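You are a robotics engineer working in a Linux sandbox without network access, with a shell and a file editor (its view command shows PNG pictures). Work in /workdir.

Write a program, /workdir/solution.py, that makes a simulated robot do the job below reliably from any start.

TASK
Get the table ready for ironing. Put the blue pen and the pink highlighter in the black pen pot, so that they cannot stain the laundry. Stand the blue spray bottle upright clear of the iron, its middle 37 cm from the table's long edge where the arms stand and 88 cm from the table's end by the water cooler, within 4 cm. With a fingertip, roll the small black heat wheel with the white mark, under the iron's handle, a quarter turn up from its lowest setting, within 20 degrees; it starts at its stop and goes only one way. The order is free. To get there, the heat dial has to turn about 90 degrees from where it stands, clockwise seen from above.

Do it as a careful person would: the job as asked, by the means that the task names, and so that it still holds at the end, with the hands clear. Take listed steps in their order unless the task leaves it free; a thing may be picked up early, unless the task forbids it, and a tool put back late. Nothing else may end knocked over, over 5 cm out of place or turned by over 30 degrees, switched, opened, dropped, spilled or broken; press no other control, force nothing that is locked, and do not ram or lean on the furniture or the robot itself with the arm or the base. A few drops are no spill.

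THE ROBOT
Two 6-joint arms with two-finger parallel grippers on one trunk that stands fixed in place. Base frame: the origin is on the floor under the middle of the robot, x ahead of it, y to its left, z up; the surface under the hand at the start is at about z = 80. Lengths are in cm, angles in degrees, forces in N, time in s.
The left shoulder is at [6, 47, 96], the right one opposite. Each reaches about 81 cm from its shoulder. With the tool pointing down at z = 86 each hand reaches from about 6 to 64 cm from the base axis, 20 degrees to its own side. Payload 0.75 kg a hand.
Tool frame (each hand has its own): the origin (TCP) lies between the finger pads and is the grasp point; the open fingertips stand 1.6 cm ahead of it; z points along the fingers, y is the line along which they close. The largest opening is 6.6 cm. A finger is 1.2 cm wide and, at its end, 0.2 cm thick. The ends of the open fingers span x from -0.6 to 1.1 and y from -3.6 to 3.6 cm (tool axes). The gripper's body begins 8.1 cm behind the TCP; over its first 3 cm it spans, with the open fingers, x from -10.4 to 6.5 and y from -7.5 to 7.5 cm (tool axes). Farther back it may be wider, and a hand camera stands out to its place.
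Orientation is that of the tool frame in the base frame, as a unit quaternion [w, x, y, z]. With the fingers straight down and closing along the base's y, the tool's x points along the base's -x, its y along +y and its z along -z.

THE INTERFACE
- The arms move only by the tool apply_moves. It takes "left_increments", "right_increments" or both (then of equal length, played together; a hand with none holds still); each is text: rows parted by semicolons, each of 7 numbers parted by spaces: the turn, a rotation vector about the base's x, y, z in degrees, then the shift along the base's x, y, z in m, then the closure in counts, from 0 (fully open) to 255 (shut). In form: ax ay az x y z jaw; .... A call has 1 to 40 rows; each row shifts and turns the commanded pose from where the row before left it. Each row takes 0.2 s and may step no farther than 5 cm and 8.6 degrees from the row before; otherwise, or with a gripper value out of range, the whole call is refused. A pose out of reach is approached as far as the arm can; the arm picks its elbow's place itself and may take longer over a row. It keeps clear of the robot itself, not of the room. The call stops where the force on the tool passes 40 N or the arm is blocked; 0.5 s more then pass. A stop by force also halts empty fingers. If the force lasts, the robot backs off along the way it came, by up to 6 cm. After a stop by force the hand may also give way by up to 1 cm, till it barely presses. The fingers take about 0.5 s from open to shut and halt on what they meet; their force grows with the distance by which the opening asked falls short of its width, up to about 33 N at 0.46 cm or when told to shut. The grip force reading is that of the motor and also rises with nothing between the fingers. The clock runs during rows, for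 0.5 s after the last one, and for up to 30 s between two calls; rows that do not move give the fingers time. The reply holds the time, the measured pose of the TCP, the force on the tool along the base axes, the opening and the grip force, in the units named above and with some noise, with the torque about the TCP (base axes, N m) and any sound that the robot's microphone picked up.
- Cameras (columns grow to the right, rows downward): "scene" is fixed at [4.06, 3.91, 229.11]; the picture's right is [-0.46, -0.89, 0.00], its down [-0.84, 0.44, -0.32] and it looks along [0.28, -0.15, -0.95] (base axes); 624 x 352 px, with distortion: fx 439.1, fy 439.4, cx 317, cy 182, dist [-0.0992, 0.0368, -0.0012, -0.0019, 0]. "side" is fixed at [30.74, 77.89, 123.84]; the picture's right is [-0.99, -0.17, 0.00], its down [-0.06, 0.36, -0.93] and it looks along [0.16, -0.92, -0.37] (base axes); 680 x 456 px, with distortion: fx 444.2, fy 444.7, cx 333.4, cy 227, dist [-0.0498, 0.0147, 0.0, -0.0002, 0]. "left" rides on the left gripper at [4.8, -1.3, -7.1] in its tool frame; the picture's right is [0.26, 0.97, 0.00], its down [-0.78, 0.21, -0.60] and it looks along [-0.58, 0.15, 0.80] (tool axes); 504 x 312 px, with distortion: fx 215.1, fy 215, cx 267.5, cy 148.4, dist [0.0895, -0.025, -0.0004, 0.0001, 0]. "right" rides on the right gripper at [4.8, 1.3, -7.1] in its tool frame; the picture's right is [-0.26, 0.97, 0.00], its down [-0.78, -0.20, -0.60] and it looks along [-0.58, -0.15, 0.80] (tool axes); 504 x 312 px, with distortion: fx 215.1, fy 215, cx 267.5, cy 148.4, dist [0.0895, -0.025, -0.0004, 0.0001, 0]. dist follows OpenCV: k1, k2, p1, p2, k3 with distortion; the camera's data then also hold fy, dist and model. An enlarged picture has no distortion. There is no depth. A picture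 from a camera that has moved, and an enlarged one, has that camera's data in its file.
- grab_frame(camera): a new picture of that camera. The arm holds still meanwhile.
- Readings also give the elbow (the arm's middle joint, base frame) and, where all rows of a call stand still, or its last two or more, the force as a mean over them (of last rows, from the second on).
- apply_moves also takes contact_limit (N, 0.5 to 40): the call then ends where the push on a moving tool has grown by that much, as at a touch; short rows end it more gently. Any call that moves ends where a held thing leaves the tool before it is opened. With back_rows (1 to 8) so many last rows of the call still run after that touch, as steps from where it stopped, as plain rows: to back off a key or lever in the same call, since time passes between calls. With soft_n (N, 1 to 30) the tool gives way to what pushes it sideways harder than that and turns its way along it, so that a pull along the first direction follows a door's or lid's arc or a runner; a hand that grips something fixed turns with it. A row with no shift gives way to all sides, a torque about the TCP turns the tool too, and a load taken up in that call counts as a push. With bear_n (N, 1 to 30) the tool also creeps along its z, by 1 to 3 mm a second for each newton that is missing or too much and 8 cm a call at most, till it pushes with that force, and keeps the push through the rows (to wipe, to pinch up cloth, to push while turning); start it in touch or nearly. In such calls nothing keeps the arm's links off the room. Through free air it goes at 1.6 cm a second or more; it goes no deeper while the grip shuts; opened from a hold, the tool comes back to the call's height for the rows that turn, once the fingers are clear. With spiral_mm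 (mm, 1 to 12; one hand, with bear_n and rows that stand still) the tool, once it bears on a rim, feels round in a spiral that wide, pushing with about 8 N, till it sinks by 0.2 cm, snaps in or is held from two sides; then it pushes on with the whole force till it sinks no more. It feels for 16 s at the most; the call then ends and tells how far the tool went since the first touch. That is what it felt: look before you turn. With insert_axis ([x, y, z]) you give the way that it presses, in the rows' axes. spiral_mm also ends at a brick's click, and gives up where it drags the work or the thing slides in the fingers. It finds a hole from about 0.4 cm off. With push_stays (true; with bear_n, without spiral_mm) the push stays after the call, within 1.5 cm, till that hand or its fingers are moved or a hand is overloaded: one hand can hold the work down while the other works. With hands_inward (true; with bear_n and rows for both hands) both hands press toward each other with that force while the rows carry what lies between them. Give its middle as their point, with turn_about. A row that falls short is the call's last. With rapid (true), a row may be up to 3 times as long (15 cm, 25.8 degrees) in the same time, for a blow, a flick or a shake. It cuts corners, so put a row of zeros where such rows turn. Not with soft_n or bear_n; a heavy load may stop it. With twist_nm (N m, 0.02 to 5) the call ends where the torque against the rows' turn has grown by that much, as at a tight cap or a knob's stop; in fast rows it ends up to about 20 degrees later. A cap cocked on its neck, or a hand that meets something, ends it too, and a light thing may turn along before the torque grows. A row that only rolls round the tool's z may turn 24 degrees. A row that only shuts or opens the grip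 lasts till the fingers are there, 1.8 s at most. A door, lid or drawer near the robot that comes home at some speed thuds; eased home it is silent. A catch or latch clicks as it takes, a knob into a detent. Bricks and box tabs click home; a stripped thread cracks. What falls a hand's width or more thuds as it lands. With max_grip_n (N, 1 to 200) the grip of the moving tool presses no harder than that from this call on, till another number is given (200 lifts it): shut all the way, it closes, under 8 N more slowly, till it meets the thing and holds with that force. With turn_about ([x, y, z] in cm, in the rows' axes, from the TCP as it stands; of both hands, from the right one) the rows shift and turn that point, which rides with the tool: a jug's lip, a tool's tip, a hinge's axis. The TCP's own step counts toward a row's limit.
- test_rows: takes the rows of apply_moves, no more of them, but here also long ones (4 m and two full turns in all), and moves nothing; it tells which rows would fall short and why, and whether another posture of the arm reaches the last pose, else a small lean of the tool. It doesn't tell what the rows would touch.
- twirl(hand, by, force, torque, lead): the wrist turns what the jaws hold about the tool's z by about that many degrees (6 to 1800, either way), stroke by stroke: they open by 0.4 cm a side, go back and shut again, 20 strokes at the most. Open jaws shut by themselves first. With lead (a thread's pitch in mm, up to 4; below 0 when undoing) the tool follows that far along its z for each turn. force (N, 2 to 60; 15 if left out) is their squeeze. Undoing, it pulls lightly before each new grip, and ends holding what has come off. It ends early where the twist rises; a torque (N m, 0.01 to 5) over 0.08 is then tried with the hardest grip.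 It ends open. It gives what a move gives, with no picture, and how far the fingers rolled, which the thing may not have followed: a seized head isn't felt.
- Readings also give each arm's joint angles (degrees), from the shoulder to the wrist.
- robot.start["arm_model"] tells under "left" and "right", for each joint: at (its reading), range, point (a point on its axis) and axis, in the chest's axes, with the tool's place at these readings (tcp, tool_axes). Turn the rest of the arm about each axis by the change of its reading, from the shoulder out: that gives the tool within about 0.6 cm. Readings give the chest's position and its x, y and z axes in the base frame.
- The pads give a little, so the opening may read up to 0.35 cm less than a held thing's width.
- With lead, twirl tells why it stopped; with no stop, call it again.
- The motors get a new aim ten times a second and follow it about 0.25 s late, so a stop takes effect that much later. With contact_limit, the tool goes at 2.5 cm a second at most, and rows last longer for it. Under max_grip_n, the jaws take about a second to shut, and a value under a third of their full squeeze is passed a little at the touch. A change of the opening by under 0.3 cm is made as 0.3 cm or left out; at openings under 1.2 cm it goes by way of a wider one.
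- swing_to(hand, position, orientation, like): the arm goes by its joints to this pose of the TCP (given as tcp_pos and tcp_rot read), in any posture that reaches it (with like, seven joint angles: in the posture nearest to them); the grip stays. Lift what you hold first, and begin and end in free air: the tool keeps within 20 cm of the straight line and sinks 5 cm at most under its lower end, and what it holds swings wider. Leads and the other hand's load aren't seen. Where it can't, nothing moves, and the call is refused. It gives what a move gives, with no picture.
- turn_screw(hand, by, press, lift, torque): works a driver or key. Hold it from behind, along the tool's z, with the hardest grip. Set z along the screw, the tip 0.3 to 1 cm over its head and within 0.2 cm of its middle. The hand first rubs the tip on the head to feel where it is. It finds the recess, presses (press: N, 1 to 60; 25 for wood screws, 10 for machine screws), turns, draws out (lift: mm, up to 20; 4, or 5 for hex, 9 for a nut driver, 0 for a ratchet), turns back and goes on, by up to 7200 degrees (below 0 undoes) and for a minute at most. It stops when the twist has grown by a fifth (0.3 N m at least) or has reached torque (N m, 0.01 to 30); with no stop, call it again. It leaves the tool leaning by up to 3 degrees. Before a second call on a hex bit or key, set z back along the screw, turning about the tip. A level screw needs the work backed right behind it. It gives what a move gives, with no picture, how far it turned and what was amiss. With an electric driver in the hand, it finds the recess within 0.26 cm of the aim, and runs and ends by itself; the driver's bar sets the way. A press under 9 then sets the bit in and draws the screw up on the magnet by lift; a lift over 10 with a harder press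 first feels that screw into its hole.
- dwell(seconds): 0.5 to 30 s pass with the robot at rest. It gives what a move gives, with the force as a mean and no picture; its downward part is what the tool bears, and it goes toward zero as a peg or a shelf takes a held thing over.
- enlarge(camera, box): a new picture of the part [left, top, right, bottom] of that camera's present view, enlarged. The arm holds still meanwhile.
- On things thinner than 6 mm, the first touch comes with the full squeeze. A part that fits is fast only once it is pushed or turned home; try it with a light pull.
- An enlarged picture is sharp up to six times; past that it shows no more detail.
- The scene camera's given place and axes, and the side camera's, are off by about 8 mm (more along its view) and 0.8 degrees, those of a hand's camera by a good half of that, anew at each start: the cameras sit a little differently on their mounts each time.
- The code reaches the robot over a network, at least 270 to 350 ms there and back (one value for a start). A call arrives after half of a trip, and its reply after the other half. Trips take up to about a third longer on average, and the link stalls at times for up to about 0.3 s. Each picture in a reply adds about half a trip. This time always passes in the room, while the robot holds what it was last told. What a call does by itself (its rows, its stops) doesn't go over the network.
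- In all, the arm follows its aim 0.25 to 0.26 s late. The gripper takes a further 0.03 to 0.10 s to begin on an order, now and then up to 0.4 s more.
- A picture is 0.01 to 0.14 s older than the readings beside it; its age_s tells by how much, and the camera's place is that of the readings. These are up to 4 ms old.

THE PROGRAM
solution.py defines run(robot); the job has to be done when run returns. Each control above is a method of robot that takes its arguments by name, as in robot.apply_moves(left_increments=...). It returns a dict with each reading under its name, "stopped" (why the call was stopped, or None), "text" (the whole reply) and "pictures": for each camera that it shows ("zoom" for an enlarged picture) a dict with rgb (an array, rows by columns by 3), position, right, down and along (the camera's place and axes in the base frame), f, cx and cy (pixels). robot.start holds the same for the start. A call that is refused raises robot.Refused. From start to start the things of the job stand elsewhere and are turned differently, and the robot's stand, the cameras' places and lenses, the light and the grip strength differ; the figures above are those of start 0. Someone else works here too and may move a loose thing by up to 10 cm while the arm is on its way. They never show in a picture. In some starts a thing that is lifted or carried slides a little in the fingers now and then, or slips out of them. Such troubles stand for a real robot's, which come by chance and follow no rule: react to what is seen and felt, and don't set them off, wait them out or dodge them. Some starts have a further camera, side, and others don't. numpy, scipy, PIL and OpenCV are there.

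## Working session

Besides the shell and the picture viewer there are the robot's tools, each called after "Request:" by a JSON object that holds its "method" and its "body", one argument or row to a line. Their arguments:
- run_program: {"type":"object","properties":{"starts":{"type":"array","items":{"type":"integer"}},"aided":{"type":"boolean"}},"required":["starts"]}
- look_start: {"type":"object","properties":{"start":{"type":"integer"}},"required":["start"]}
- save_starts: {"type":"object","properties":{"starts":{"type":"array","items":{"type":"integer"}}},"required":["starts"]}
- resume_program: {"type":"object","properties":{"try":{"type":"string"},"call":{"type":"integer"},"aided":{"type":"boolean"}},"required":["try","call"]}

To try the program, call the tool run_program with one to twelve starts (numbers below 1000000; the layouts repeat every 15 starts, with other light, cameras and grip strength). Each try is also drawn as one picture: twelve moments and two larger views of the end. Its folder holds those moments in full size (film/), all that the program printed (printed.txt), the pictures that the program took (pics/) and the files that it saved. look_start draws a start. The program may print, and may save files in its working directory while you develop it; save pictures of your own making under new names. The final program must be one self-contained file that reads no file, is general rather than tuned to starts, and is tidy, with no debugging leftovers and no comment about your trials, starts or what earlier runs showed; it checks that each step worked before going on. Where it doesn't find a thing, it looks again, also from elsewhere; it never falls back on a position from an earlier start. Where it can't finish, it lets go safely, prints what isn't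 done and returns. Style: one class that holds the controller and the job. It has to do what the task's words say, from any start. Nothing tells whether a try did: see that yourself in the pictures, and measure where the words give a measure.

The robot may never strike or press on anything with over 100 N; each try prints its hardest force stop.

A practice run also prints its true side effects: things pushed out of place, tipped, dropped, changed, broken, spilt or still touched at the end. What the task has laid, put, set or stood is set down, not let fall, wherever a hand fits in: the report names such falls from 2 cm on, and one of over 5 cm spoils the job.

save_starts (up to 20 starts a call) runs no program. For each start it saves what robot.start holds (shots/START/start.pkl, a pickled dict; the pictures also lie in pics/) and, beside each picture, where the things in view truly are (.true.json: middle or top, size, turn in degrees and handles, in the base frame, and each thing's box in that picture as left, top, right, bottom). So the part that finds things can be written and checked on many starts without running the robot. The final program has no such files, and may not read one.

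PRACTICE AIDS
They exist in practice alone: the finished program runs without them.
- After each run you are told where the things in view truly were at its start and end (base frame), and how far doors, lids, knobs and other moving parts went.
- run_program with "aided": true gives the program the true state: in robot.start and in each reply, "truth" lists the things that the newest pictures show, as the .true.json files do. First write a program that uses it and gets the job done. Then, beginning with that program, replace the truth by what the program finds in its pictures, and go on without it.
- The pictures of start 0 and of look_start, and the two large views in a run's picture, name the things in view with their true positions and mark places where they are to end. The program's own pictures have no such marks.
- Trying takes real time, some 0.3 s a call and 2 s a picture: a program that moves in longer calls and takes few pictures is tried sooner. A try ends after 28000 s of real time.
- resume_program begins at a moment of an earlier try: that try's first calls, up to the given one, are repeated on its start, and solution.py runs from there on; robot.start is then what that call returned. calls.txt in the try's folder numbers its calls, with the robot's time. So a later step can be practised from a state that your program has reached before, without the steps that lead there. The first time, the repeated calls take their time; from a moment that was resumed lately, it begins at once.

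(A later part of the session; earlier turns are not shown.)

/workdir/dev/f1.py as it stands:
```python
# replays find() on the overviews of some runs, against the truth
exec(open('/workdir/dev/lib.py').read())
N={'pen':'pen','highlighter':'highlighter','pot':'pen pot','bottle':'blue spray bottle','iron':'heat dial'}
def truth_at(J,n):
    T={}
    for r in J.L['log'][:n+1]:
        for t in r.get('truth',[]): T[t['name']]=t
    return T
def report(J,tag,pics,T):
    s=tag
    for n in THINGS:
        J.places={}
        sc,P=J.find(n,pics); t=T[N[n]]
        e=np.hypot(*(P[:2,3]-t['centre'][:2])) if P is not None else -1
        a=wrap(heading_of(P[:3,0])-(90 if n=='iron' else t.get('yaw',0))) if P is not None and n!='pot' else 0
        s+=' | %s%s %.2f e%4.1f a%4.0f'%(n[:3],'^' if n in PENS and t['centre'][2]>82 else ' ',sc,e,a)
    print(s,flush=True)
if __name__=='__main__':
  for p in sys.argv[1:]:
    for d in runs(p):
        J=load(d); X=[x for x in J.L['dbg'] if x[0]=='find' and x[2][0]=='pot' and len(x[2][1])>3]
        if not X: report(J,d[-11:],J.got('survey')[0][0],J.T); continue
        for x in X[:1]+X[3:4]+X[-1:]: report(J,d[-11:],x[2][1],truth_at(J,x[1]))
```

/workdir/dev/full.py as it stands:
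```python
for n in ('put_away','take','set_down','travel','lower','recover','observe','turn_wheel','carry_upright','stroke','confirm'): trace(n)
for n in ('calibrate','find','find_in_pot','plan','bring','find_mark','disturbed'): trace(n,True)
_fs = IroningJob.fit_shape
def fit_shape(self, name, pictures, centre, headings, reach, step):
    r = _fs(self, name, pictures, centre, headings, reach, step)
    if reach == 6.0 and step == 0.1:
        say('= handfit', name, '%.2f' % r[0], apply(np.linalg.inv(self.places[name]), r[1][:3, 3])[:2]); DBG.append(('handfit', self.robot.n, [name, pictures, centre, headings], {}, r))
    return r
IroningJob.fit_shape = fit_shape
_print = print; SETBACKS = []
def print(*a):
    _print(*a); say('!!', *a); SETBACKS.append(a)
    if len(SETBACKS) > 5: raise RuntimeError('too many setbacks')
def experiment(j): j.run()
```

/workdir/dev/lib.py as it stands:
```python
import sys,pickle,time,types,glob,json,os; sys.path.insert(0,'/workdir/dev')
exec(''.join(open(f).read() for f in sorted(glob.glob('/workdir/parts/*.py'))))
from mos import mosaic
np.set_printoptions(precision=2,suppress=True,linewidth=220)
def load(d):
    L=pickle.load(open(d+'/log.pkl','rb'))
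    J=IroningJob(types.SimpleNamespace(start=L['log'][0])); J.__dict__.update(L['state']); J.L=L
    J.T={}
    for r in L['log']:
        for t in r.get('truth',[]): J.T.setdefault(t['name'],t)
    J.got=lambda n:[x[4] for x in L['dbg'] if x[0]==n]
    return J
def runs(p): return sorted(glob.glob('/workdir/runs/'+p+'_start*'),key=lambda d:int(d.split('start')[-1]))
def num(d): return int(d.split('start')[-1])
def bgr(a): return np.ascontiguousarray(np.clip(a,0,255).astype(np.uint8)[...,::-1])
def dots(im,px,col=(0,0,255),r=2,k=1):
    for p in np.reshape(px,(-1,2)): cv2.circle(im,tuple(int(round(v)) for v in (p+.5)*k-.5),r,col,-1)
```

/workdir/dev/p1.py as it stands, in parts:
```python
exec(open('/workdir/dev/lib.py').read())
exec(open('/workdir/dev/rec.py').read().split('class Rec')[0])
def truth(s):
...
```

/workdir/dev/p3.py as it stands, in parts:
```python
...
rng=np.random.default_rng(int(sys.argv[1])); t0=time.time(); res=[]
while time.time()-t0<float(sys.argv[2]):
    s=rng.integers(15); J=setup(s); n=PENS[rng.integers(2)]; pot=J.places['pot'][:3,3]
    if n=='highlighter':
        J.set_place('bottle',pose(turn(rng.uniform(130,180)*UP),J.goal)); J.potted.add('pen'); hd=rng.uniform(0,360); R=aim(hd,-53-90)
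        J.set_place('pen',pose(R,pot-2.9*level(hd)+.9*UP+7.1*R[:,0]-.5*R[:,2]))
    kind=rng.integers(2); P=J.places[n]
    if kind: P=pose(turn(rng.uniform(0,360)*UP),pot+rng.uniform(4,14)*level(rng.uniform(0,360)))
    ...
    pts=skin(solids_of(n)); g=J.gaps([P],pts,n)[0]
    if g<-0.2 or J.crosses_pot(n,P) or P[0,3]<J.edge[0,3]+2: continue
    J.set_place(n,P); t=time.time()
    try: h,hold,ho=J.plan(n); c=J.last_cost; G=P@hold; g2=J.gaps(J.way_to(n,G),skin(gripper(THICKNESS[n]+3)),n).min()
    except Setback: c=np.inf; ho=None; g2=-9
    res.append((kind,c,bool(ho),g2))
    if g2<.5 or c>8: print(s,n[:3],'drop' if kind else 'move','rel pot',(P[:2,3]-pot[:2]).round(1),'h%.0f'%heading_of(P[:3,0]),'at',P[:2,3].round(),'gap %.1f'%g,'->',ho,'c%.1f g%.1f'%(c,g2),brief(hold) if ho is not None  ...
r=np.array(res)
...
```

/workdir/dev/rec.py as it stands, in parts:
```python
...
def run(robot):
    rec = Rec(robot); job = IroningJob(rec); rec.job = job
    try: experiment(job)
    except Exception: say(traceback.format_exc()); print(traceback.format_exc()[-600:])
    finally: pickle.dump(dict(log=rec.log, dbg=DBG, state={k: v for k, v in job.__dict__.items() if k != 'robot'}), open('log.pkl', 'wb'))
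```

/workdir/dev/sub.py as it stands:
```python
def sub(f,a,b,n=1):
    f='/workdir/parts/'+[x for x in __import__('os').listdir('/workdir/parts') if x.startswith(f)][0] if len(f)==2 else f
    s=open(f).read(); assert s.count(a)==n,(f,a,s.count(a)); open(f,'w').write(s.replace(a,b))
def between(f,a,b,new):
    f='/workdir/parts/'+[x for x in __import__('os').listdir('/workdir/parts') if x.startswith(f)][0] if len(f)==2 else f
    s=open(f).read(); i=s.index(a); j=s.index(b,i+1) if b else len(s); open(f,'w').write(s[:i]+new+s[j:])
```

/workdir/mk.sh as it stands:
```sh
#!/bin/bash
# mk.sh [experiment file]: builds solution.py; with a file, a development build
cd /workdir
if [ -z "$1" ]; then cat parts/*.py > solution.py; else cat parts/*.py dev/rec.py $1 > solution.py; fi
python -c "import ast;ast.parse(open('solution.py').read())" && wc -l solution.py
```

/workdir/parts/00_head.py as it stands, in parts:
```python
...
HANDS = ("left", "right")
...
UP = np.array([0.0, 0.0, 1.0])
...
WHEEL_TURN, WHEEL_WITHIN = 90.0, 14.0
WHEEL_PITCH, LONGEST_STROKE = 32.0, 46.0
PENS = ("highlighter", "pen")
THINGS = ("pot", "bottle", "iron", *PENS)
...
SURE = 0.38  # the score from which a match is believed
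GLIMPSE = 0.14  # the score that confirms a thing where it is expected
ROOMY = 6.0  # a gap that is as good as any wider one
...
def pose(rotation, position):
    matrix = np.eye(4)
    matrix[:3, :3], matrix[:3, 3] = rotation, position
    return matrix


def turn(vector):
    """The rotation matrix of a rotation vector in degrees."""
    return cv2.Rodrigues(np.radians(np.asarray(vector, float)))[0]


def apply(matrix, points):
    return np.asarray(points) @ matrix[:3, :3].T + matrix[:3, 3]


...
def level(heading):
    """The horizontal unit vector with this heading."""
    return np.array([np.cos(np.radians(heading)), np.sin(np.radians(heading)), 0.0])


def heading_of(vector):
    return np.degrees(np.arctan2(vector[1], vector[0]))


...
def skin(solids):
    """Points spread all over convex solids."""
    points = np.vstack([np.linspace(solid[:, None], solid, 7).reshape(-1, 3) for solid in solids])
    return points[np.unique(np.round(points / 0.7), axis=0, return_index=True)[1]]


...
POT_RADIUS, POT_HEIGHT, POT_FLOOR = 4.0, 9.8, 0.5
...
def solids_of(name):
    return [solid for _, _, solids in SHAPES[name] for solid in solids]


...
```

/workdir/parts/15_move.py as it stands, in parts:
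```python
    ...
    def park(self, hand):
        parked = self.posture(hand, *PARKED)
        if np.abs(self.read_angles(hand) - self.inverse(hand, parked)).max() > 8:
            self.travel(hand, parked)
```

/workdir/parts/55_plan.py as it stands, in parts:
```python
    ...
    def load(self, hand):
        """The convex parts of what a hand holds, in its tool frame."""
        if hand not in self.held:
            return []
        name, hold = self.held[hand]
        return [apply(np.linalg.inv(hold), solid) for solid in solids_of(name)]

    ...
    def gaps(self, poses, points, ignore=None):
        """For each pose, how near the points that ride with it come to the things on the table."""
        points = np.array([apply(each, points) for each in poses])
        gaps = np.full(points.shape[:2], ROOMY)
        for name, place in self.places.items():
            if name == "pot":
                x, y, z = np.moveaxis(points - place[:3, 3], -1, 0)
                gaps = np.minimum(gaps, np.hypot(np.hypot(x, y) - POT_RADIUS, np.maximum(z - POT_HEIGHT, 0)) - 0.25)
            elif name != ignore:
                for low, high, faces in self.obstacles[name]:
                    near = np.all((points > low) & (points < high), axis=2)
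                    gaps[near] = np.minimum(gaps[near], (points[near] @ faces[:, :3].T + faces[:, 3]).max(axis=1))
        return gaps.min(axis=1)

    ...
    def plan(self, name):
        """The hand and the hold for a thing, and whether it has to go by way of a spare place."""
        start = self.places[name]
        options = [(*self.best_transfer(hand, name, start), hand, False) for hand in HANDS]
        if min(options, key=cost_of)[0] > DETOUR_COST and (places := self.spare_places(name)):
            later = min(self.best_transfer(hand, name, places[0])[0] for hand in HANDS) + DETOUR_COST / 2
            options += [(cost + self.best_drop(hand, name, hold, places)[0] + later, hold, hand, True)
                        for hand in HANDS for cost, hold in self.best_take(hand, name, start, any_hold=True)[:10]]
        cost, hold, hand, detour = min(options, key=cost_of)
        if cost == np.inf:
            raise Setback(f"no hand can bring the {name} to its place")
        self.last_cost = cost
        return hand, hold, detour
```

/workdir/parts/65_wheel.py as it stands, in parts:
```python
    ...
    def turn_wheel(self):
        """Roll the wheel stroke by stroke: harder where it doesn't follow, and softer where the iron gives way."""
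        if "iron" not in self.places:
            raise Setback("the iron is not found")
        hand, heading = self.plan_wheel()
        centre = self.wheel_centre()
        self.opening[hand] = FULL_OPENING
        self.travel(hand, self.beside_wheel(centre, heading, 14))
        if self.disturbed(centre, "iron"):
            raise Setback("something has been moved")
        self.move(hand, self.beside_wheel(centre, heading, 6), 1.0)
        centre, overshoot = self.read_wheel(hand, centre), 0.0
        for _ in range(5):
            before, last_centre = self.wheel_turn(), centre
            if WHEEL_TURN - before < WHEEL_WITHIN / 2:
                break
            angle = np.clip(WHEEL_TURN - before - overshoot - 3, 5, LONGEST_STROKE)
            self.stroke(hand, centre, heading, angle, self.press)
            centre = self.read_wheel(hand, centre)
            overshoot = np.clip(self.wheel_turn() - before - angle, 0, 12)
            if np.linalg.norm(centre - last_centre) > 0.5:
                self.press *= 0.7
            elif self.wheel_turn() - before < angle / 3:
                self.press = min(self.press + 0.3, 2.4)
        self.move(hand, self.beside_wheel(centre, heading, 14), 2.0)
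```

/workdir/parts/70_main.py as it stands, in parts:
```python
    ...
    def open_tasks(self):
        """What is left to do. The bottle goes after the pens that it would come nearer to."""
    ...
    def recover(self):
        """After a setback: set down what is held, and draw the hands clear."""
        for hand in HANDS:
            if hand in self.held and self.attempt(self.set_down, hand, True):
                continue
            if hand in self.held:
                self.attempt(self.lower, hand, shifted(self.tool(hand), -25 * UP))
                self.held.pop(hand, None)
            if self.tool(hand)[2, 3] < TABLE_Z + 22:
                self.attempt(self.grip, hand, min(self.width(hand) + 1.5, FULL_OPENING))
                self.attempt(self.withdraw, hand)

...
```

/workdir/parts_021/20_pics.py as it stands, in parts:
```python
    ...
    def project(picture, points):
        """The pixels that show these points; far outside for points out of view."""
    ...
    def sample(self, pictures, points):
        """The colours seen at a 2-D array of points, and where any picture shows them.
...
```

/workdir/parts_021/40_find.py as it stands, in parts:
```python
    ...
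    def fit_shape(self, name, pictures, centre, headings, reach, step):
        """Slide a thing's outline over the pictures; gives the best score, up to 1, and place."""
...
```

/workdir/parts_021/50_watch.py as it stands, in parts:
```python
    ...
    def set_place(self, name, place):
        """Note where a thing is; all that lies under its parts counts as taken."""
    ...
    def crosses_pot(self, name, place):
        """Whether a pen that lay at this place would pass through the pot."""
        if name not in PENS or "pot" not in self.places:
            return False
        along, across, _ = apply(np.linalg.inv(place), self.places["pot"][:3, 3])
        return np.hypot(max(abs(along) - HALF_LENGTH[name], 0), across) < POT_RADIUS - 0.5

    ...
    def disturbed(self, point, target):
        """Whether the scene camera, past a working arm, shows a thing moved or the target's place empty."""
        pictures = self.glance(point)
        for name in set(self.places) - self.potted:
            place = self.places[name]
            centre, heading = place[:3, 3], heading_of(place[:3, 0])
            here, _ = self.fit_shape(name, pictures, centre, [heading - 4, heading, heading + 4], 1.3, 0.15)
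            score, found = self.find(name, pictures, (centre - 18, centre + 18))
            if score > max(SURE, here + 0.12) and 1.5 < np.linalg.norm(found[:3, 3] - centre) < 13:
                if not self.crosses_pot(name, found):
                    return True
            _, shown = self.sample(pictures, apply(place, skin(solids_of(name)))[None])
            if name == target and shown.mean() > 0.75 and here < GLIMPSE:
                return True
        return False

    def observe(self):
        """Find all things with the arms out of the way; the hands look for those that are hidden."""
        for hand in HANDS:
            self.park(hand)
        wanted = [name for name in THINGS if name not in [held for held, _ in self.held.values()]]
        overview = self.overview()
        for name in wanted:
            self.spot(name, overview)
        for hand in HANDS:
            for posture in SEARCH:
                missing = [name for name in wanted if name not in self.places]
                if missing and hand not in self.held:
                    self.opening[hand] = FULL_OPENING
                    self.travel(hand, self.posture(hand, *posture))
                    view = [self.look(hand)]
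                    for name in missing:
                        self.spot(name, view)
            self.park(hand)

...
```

```bash
cd /workdir; python - <<'E'
exec(open('/workdir/dev/sub.py').read())
sub('55','''                gaps = np.minimum(gaps, np.hypot(np.hypot(x, y) - POT_RADIUS, np.maximum(z - POT_HEIGHT, 0)) - 0.25)
''','''                from_wall = np.hypot(np.hypot(x, y) - POT_RADIUS, np.maximum(z - POT_HEIGHT, 0))
                gaps = np.minimum(gaps, np.where(from_wall > 0.2, from_wall - 0.25, -1.0))
''')
E
sed -i 's/if g2<.5 or c>8:/if g2<0 or c>10:/; s/if g<-0.2 or/if g<0 or/' dev/p3.py
(python dev/p3.py 1 300 > /tmp/a1 2>&1 & python dev/p3.py 2 300 > /tmp/a2 2>&1; wait); cat /tmp/a1 /tmp/a2;  python dev/p1.py $(seq 0 14) | grep hig | cut -c1-175
```

```text
5 pen drop rel pot [ 7.4 -2.9] h111 at [56.  1.] gap 0.9 -> None cinf g-9.0  1s
1 hig drop rel pot [11.3 -5. ] h-41 at [57. -9.] gap 2.1 -> True c123.4 g1.0 <4.25 -0.05 1.80 h20 p57.0 r-0> 1s
5 pen drop rel pot [12.7 -4. ] h28 at [61.  0.] gap 2.0 -> None cinf g-9.0  1s
1 pen drop rel pot [6.9 1.7] h-50 at [53. -2.] gap 1.7 -> None cinf g-9.0  1s
9 pen drop rel pot [12.9 -3.3] h-62 at [60. -1.] gap 0.9 -> True c135.4 g-0.0 <-5.14 0.20 1.53 h-20 p57.0 r180> 1s
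2 pen drop rel pot [12.1 -6.1] h-75 at [55.  2.] gap 1.1 -> False c4.4 g-0.0 <-4.82 0.00 1.62 h0 p70.0 r180> 2s
13 hig drop rel pot [10.7 -7.8] h-36 at [56.  2.] gap 2.1 -> True c12.2 g-0.3 <2.04 0.00 1.80 h0 p57.0 r0> 1s
4 hig drop rel pot [ 8.6 -2.2] h130 at [52.  6.] gap 0.4 -> None cinf g-9.0  1s
1 pen drop rel pot [10.6  4. ] h26 at [57.  1.] gap 0.5 -> None cinf g-9.0  1s
13 pen drop rel pot [ 9. -4.] h58 at [54.  6.] gap 3.2 -> True c15.3 g0.3 <2.84 0.20 1.53 h-160 p57.0 r180> 1s
3 hig drop rel pot [4.9 6.4] h-81 at [50. 21.] gap 0.8 -> False c5.4 g-0.0 <-4.90 0.00 1.56 h0 p60.0 r180> 2s
14 hig drop rel pot [ 7.  11.3] h-75 at [53. 24.] gap 2.8 -> False c5.8 g-0.2 <-4.90 0.00 1.56 h0 p60.0 r180> 2s
7 pen drop rel pot [9.9 0.3] h62 at [54. -3.] gap 1.2 -> None cinf g-9.0  1s
11 hig drop rel pot [13.1  1.7] h-51 at [62. 11.] gap 2.3 -> None cinf g-9.0  1s
11 pen drop rel pot [ 8.2 -4.5] h127 at [57.  5.] gap 0.2 -> None cinf g-9.0  1s
1 hig drop rel pot [13.5  2.6] h10 at [59. -1.] gap 3.4 -> None cinf g-9.0  1s
1 pen drop rel pot [10.2  1.2] h-102 at [56. -2.] gap 3.0 -> None cinf g-9.0  1s
0 220 inf 0 detour 26.0 tight 0
1 138 inf 10 detour 36.0 tight 29
5 pen drop rel pot [ 8.5 -6.9] h-134 at [57. -3.] gap 0.4 -> None cinf g-9.0  1s
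9 hig drop rel pot [12.4 -3.5] h4 at [59. -1.] gap 2.8 -> None cinf g-9.0  1s
13 pen drop rel pot [ 7.7 -8.8] h-103 at [53.  1.] gap 0.6 -> None cinf g-9.0  1s
13 hig drop rel pot [ 4.8 -6. ] h-3 at [50.  4.] gap 0.7 -> None cinf g-9.0  1s
7 hig drop rel pot [ 6.  -1.8] h50 at [50. -5.] gap 0.8 -> None cinf g-9.0  1s
14 hig drop rel pot [2.7 4.2] h-21 at [49. 17.] gap 0.3 -> None cinf g-9.0  1s
14 hig drop rel pot [ 3.6 11.6] h-163 at [50. 24.] gap 0.7 -> False c5.8 g-0.0 <4.62 -0.00 1.62 h180 p70.0 r180> 2s
1 hig drop rel pot [-2.1 -6.7] h155 at [ 44. -10.] gap 2.2 -> False c5.5 g-0.0 <4.90 -0.00 1.56 h180 p60.0 r180> 3s
0 240 inf 0 detour 28.0 tight 0
1 139 inf 6 detour 35.0 tight 21
0 hig r HO 21.4 <44.74 -6.72 81.62 h91 p70.0 r180> [ 41  42  75  20  51 119] g6.0 -> <31.97 2.68 81.62 h33 p70.0 r180> [  66   40   79  -15   45 -137] g6.0 c0.1 3s
1 hig r  2.7 <30.49 -26.66 81.56 h52 p60.0 r180> [ 34   4 148  98   9  66] g6.0 -> <45.08 -4.33 91.55 h84 p40.0 r-0> [ 36  30  89  61  40 -89] g0.5 c2.0 1s
2 hig r  2.3 <33.00 -16.53 81.56 h-103 p60.0 r180> [ 54  41  81 -11  86 -19] g6.0 -> <41.24 8.19 91.55 h36 p40.0 r0> [ 64  39  72 -45  30  60] g0.5 c2.0 1s
3 hig r HO 6.2 <38.63 -30.76 81.62 h-175 p70.0 r-180> [ 23  29 100   6  70  15] g6.0 -> <32.71 -11.98 81.62 h-108 p70.0 r180> [ 55  41  77  -6  81 -15] g6.0 c0.1 3s
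4 hig r  2.4 <31.89 -16.91 81.56 h23 p60.0 r180> [ 57  15 129 -60  19 -91] g6.0 -> <42.99 6.78 91.55 h72 p40.0 r-0> [ 51  38  75  41  25 -53] g0.6 c2.0 1s
5 hig r  4.9 <43.78 -21.49 81.56 h-129 p60.0 r180> [ 37  52  59  -7  98 -13] g3.9 -> <46.58 4.10 91.55 h84 p40.0 r-0> [ 43  42  67  50  41 -72] g-0.2 c4.5 2s
6 hig r  3.1 <37.10 -10.44 81.62 h13 p70.0 r180> [  55   29  101  -22   37 -122] g6.0 -> <42.58 12.87 91.29 h72 p30.0 r-0> [ 54  46  66  60  18 -68] g0.2 c3.0 2s
7 hig r  2.5 <52.70 -26.94 81.56 h-83 p60.0 r180> [ 33  50  63 -27  82 -56] g4.4 -> <42.79 -3.43 91.55 h72 p40.0 r-0> [ 42  25  98  65  25 -83] g0.5 c2.1 1s
8 hig r  3.1 <47.11 -32.08 81.62 h-176 p70.0 r180> [18 41 78  5 81 12] g3.3 -> <39.45 12.67 91.29 h72 p30.0 r-0> [ 57  42  74  68  14 -75] g0.1 c3.0 2s
9 hig r  2.3 <37.46 -24.45 81.56 h-30 p60.0 r180> [ 50  21 119 -45  44 -66] g6.0 -> <45.50 2.10 91.55 h24 p40.0 r0> [ 59  36  78 -53  33  72] g0.5 c1.9 1s
10 hig r  2.7 <44.88 -19.65 81.62 h-145 p70.0 r180> [35 49 63  0 89  0] g6.0 -> <40.05 4.47 91.29 h72 p30.0 r-0> [  51   31   94   99   19 -111] g0.2 c2.6 0s
11 hig r  3.0 <32.34 -16.09 81.62 h-69 p70.0 r180> [ 57  31  97 -18  66 -45] g6.0 -> <48.38 7.97 91.29 h72 p30.0 r-0> [ 46  46  66  66  24 -78] g0.2 c2.9 2s
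12 hig r HO inf <31.70 -16.10 81.62 h159 p70.0 r180> [ 42  29 101  20  62  51] g6.0 -> <32.71 -11.98 81.62 h-108 p70.0 r180> [ 55  41  77  -6  81 -15] g6.0 c0.1 3s
13 hig r  3.1 <42.49 -16.80 81.62 h27 p70.0 r180> [  42   26  106  -10   29 -157] g6.0 -> <43.55 10.07 91.29 h72 p30.0 r-0> [ 52  43  73  70  19 -80] g0.1 c2.9 2s
14 hig r  3.6 <38.13 -28.69 81.62 h138 p70.0 r180> [ 20  24 109  21  58  49] g6.0 -> <46.06 11.43 91.29 h60 p30.0 r0> [ 54  46  66  32  10 -34] g0.1 c3.5 2s
```

```bash
cd /workdir; python - <<'E'
s=open('dev/p3.py').read()
s=s.replace("n=PENS[rng.integers(2)]","n='pen'").replace("if n=='highlighter':","if 1:").replace("J.potted.add('pen')","J.potted.add('highlighter')").replace("J.set_place('pen',pose(R,pot-2.9*level(hd)+.9*UP+7.1*R[:,0]-.5*R[:,2]))","J.set_place('highlighter',pose(R,pot-2.9*level(hd)+.9*UP+6.1*R[:,0]-.85*R[:,2]))").replace("kind=rng.integers(2)","kind=int(rng.random()<.25)")
open('dev/p4.py','w').write(s)
E
(python dev/p4.py 1 200 > /tmp/a1 2>&1 & python dev/p4.py 2 200 > /tmp/a2 2>&1; wait); cat /tmp/a1 /tmp/a2
```

```text
13 pen drop rel pot [ 9.  -8.8] h-52 at [54.  1.] gap 1.8 -> True c39.7 g0.3 <2.15 0.05 1.80 h-20 p57.0 r0> 1s
14 pen drop rel pot [11.1 -5. ] h-133 at [57.  8.] gap 6.0 -> True c141.7 g1.2 <4.76 -0.00 1.80 h180 p57.0 r0> 1s
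1 pen drop rel pot [11.2 -2.1] h-58 at [57. -6.] gap 3.8 -> None cinf g-9.0  1s
11 pen drop rel pot [ 9.6 -5. ] h24 at [58.  4.] gap 3.7 -> None cinf g-9.0  1s
7 pen drop rel pot [ 7.3 -6.9] h-158 at [ 52. -10.] gap 3.8 -> False c5.6 g-0.2 <5.10 -0.00 1.56 h180 p60.0 r180> 2s
7 pen drop rel pot [ 8.  -3.2] h23 at [52. -7.] gap 1.4 -> None cinf g-9.0  1s
14 pen drop rel pot [11.  -6.1] h152 at [57.  7.] gap 2.6 -> True c24.5 g1.7 <-4.44 0.00 1.80 h180 p57.0 r0> 1s
1 pen drop rel pot [5.4 7.8] h17 at [51.  4.] gap 1.2 -> None cinf g-9.0  1s
9 pen drop rel pot [ 2.4 -5.8] h-179 at [49. -3.] gap 1.1 -> None cinf g-9.0  1s
0 282 inf 0 detour 9.0 tight 0
1 79 inf 5 detour 24.0 tight 13
11 pen drop rel pot [ 1.8 -5.5] h171 at [50.  4.] gap 0.5 -> None cinf g-9.0  1s
1 pen drop rel pot [ 5.3 -8.6] h-174 at [ 51. -12.] gap 4.5 -> False c4.8 g-0.0 <4.82 -0.00 1.62 h180 p70.0 r180> 2s
11 pen drop rel pot [ 4.2 -6.5] h165 at [53.  3.] gap 0.4 -> None cinf g-9.0  1s
1 pen drop rel pot [8.4 3.7] h-19 at [54.  0.] gap 1.5 -> None cinf g-9.0  1s
1 pen drop rel pot [12.4 -4.9] h151 at [58. -8.] gap 3.3 -> True c80.9 g2.1 <-4.45 0.05 1.80 h-160 p57.0 r-0> 1s
7 pen drop rel pot [ 3.6 -6. ] h-5 at [48. -9.] gap 1.1 -> True c10.6 g-0.2 <2.50 -0.07 1.62 h-20 p85.0 r180> 1s
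14 pen move rel pot [4.6 8.2] h97 at [51. 21.] gap 0.9 -> False c5.2 g-0.1 <5.10 -0.00 1.56 h180 p60.0 r180> 2s
3 pen move rel pot [10.4  6. ] h99 at [56. 21.] gap 1.1 -> True c19.6 g-0.0 <-5.26 -0.24 1.67 h-160 p85.0 r-0> 1s
5 pen drop rel pot [10.2 -0.6] h165 at [58.  3.] gap 0.3 -> None cinf g-9.0  1s
11 pen drop rel pot [11.  -0.4] h-83 at [60.  9.] gap 2.9 -> True c9.0 g-0.2 <-0.15 -0.05 1.80 h20 p57.0 r-0> 1s
0 pen drop rel pot [12.   4.4] h144 at [56. 21.] gap 2.9 -> True c8.4 g-0.2 <5.14 -0.20 1.53 h160 p57.0 r180> 1s
11 pen move rel pot [1.4 5.3] h7 at [50. 14.] gap 0.4 -> None cinf g-9.0  1s
5 pen drop rel pot [ 4.4 -9.1] h-25 at [53. -5.] gap 1.8 -> None cinf g-9.0  1s
0 247 inf 1 detour 16.0 tight 11
1 68 inf 5 detour 24.0 tight 11
```

```bash
cd /workdir; python - <<'E'
exec(open('/workdir/dev/sub.py').read())
between('70','    def open_tasks(','    def recover(',open('parts_021/70_main.py').read().split('    def open_tasks(')[1].split('    def recover(')[0].join(['    def open_tasks(','']))
E
cat > dev/d1.py <<'E'
exec(open('/workdir/dev/f1.py').read().split("if __name__")[0])
ims=[]
for d in sys.argv[1:]:
    J=load('/workdir/runs/'+d); D=J.L['dbg']
    for i,x in enumerate(D):
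        if x[0]=='disturbed' and x[4]:
            f=D[i-1]; name,pics,area=f[2]; sc,F=f[4]; c=(area[0]+area[1])/2
            T=truth_at(J,x[1]); here=J.fit_shape(name,pics,c,[0],1.3,.15)[0]
            shown=J.sample(pics,apply(pose(np.eye(3),c),skin(solids_of(name)))[None])[1].mean()
            print(d,x[1],name,c,'found',round(sc,2),F[:3,3] if F is not None else None,'here %.2f shown %.2f'%(here,shown),T[N[name]]['centre'])
            im=bgr(pics[-1]['rgb']); im[~pics[-1]['clear']]//=np.array([1,2,2],np.uint8)
            dots(im,J.project(pics[-1],apply(pose(np.eye(3),c),np.vstack(solids_of(name)))),(0,255,0),1)
            if F is not None: dots(im,J.project(pics[-1],apply(F,np.vstack(solids_of(name)))),(0,0,255),1)
            ims.append(im)
cv2.imwrite('/workdir/v/a.png',np.hstack(ims))
E
python dev/d1.py 022_start7 022_start19
```

```text
022_start7 142 pot [44.7 -3.4 80. ] found 0.48 [ 40.6  -15.65  80.  ] here 0.13 shown 0.32 [44.2, -3.4, 84.9]
022_start19 154 pot [43.65  7.7  80.  ] found 0.43 [46.4  5.6 80. ] here 0.29 shown 0.71 [43.5, 7.8, 84.9]
```

View /workdir/v/a.png

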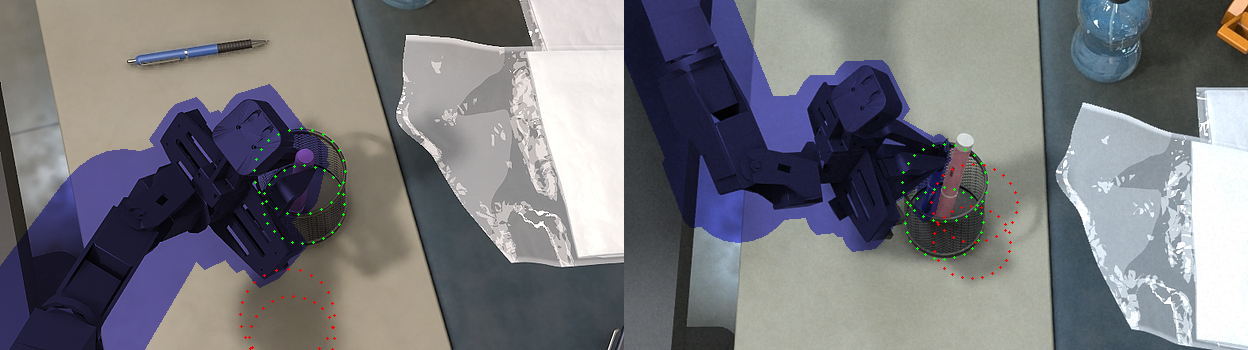

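```bash
cd /workdir; cat dev/f1.py | head -12; cat > dev/d2.py <<'E'
exec(open('/workdir/dev/f1.py').read().split("if __name__")[0])
clean={n:[] for n in THINGS}
for p in sys.argv[1:]:
  for d in runs(p):
    J=load(d); D=J.L['dbg']; out=[]
    for x in D:
        if x[0]!='find': continue
        name,pics=x[2][:2]; sc,F=x[4]
        if F is None: continue
        T=truth_at(J,x[1])[N[name]]; off=np.linalg.norm(F[:2,3]-T['centre'][:2])
        if len(pics)>2:
            if off<2.5 and T['centre'][2]<87.5 and not(name in PENS and T['centre'][2]>82): clean[name].append(sc)
            elif sc>.3 and not (name in PENS and T['centre'][2]>82 and off<8): out.append('OV %s#%d %.2f off%.0f'%(name[:3],x[1],sc,off))
        elif len(pics)==2 and off>2 and sc>.33:
            c=(x[2][2][0]+x[2][2][1])/2; h=0 if name=='pot' else heading_of(F[:3,0]); here=J.fit_shape(name,pics,c,[h],1.3,.15)[0]
            shown=J.sample(pics,apply(pose(turn(h*UP),c),skin(solids_of(name)))[None])[1].mean()
            out.append('%s#%d %.2f off%.0f here%.2f v%.1f'%(name[:3],x[1],sc,off,here,shown))
    if out: print(d[-11:],' | '.join(out))
for n,v in clean.items(): print(n,len(v),np.percentile(v,[0,2,10,50,100]).round(2))
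E
python dev/d2.py 021 022
```

```text
# replays find() on the overviews of some runs, against the truth
exec(open('/workdir/dev/lib.py').read())
N={'pen':'pen','highlighter':'highlighter','pot':'pen pot','bottle':'blue spray bottle','iron':'heat dial'}
def truth_at(J,n):
    T={}
    for r in J.L['log'][:n+1]:
        for t in r.get('truth',[]): T[t['name']]=t
    return T
def report(J,tag,pics,T):
    s=tag
    for n in THINGS:
        J.places={}
/021_start4 pot#113 0.43 off19 here0.11 v0.0 | pot#147 0.38 off7 here0.40 v0.7
/021_start5 pot#91 0.37 off9 here0.22 v0.2 | pot#127 0.44 off15 here0.07 v0.0 | pot#132 0.46 off15 here0.03 v0.0
/021_start6 pen#113 0.47 off4 here0.22 v0.6 | pen#118 0.44 off4 here0.24 v0.6
/021_start7 pot#142 0.49 off13 here0.13 v0.3 | pot#189 0.41 off2 here0.41 v0.8
/021_start8 pot#145 0.42 off25 here0.37 v0.6 | pot#152 0.42 off26 here0.34 v0.7
/021_start9 pot#102 0.34 off30 here0.11 v0.0 | pot#109 0.34 off31 here0.10 v0.0 | pot#146 0.40 off8 here0.39 v0.6
021_start10 pen#123 0.45 off4 here0.20 v0.6
021_start11 pot#99 0.43 off16 here0.40 v0.4 | pot#109 0.42 off16 here0.35 v0.4
021_start12 pot#147 0.40 off23 here0.35 v0.4 | pot#183 0.40 off23 here0.38 v0.7
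021_start13 pot#146 0.41 off28 here0.03 v0.0 | pot#152 0.41 off28 here0.24 v0.2
021_start14 pot#98 0.37 off20 here0.07 v0.0 | pot#109 0.39 off20 here0.25 v0.1
/022_start6 pen#122 0.47 off4 here0.22 v0.6
/022_start7 pot#142 0.48 off13 here0.13 v0.3 | pot#155 0.34 off26 here0.00 v0.0 | pot#162 0.34 off26 here0.10 v0.0 | pot#202 0.34 off26 here0.35 v0.7
/022_start8 pot#152 0.41 off26 here0.35 v0.7
022_start13 pot#130 0.41 off28 here0.03 v0.0 | pot#138 0.41 off28 here0.24 v0.1
022_start15 pot#147 0.38 off21 here0.27 v0.4 | pot#187 0.41 off2 here0.39 v0.8
022_start16 pot#130 0.34 off25 here0.03 v0.0 | pot#139 0.36 off24 here0.09 v0.0 | pot#197 0.46 off2 here0.40 v0.7
022_start17 pot#99 0.45 off25 here0.31 v0.3 | pot#110 0.45 off25 here0.32 v0.3
022_start18 pot#136 0.38 off20 here0.05 v0.0 | pot#141 0.38 off19 here0.21 v0.1 | pot#169 0.38 off19 here0.16 v0.1
022_start19 pot#105 0.51 off2 here0.49 v0.6 | pot#112 0.45 off17 here0.10 v0.1 | pot#154 0.43 off4 here0.29 v0.7
022_start20 pot#89 0.34 off26 here0.25 v0.4 | pot#126 0.46 off15 here0.19 v0.1 | pot#132 0.45 off14 here0.02 v0.0
022_start22 pot#140 0.44 off25 here0.15 v0.4 | pot#170 0.44 off25 here0.16 v0.1
022_start29 pot#121 0.37 off22 here0.10 v0.0 | pot#131 0.36 off21 here0.10 v0.0 | pot#241 0.37 off21 here0.34 v0.6
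pot 138 [0.52 0.58 0.6  0.68 0.84]
bottle 138 [0.51 0.51 0.53 0.59 0.74]
iron 138 [0.59 0.59 0.62 0.69 0.78]
highlighter 60 [0.57 0.57 0.71 0.89 0.92]
pen 89 [0.48 0.52 0.6  0.67 0.76]
```

```bash
cd /workdir; python - <<'E'
exec(open('/workdir/dev/sub.py').read())
sub('55','        self.last_cost = cost\n','')
sub('00','GLIMPSE = 0.14',"SHADOW = 0.55  # an arm's shadow may score nearly this much as the pot\nGLIMPSE = 0.14")
sub('50','''            if score > max(SURE, here + 0.12) and 1.5 < np.linalg.norm(found[:3, 3] - centre) < 13:
                if not self.crosses_pot(name, found):
                    return True
''','''            if (score > max(SHADOW if name == "pot" else SURE, here + 0.12)
                    and 1.5 < np.linalg.norm(found[:3, 3] - centre) < 13 and not self.crosses_pot(name, found)):
                self.set_place(name, found)
                return True
''')
sub('50','''        for hand in HANDS:
            self.park(hand)
        wanted = [name for name in THINGS if name not in [held for held, _ in self.held.values()]]
''','''        wanted = [name for name in THINGS if name not in [held for held, _ in self.held.values()]]
        if "bottle" not in wanted:  # parking would tilt it
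            return
        for hand in HANDS:
            self.park(hand)
''')
sub('65','''            if WHEEL_TURN - before < WHEEL_WITHIN / 2:
''','''            if WHEEL_TURN - before < SHORTEST_STROKE:
''')
sub('65','overshoot - 3, 5, LONGEST_STROKE','overshoot - 2, SHORTEST_STROKE, LONGEST_STROKE')
sub('00','WHEEL_PITCH, LONGEST_STROKE = 32.0, 46.0','WHEEL_PITCH, SHORTEST_STROKE, LONGEST_STROKE = 32.0, 8.0, 46.0')
sub('/workdir/dev/full.py',"if len(SETBACKS) > 5: raise RuntimeError('too many setbacks')","if len(SETBACKS) == 8: raise KeyError('too many setbacks')")
sub('/workdir/dev/rec.py',"print(traceback.format_exc()[-600:])","print(traceback.format_exc()[-200:])")
E
sed -i 's/c=J.last_cost/c=0/' dev/p3.py dev/p4.py; ./mk.sh dev/full.py
```

```text
1373 solution.py
```

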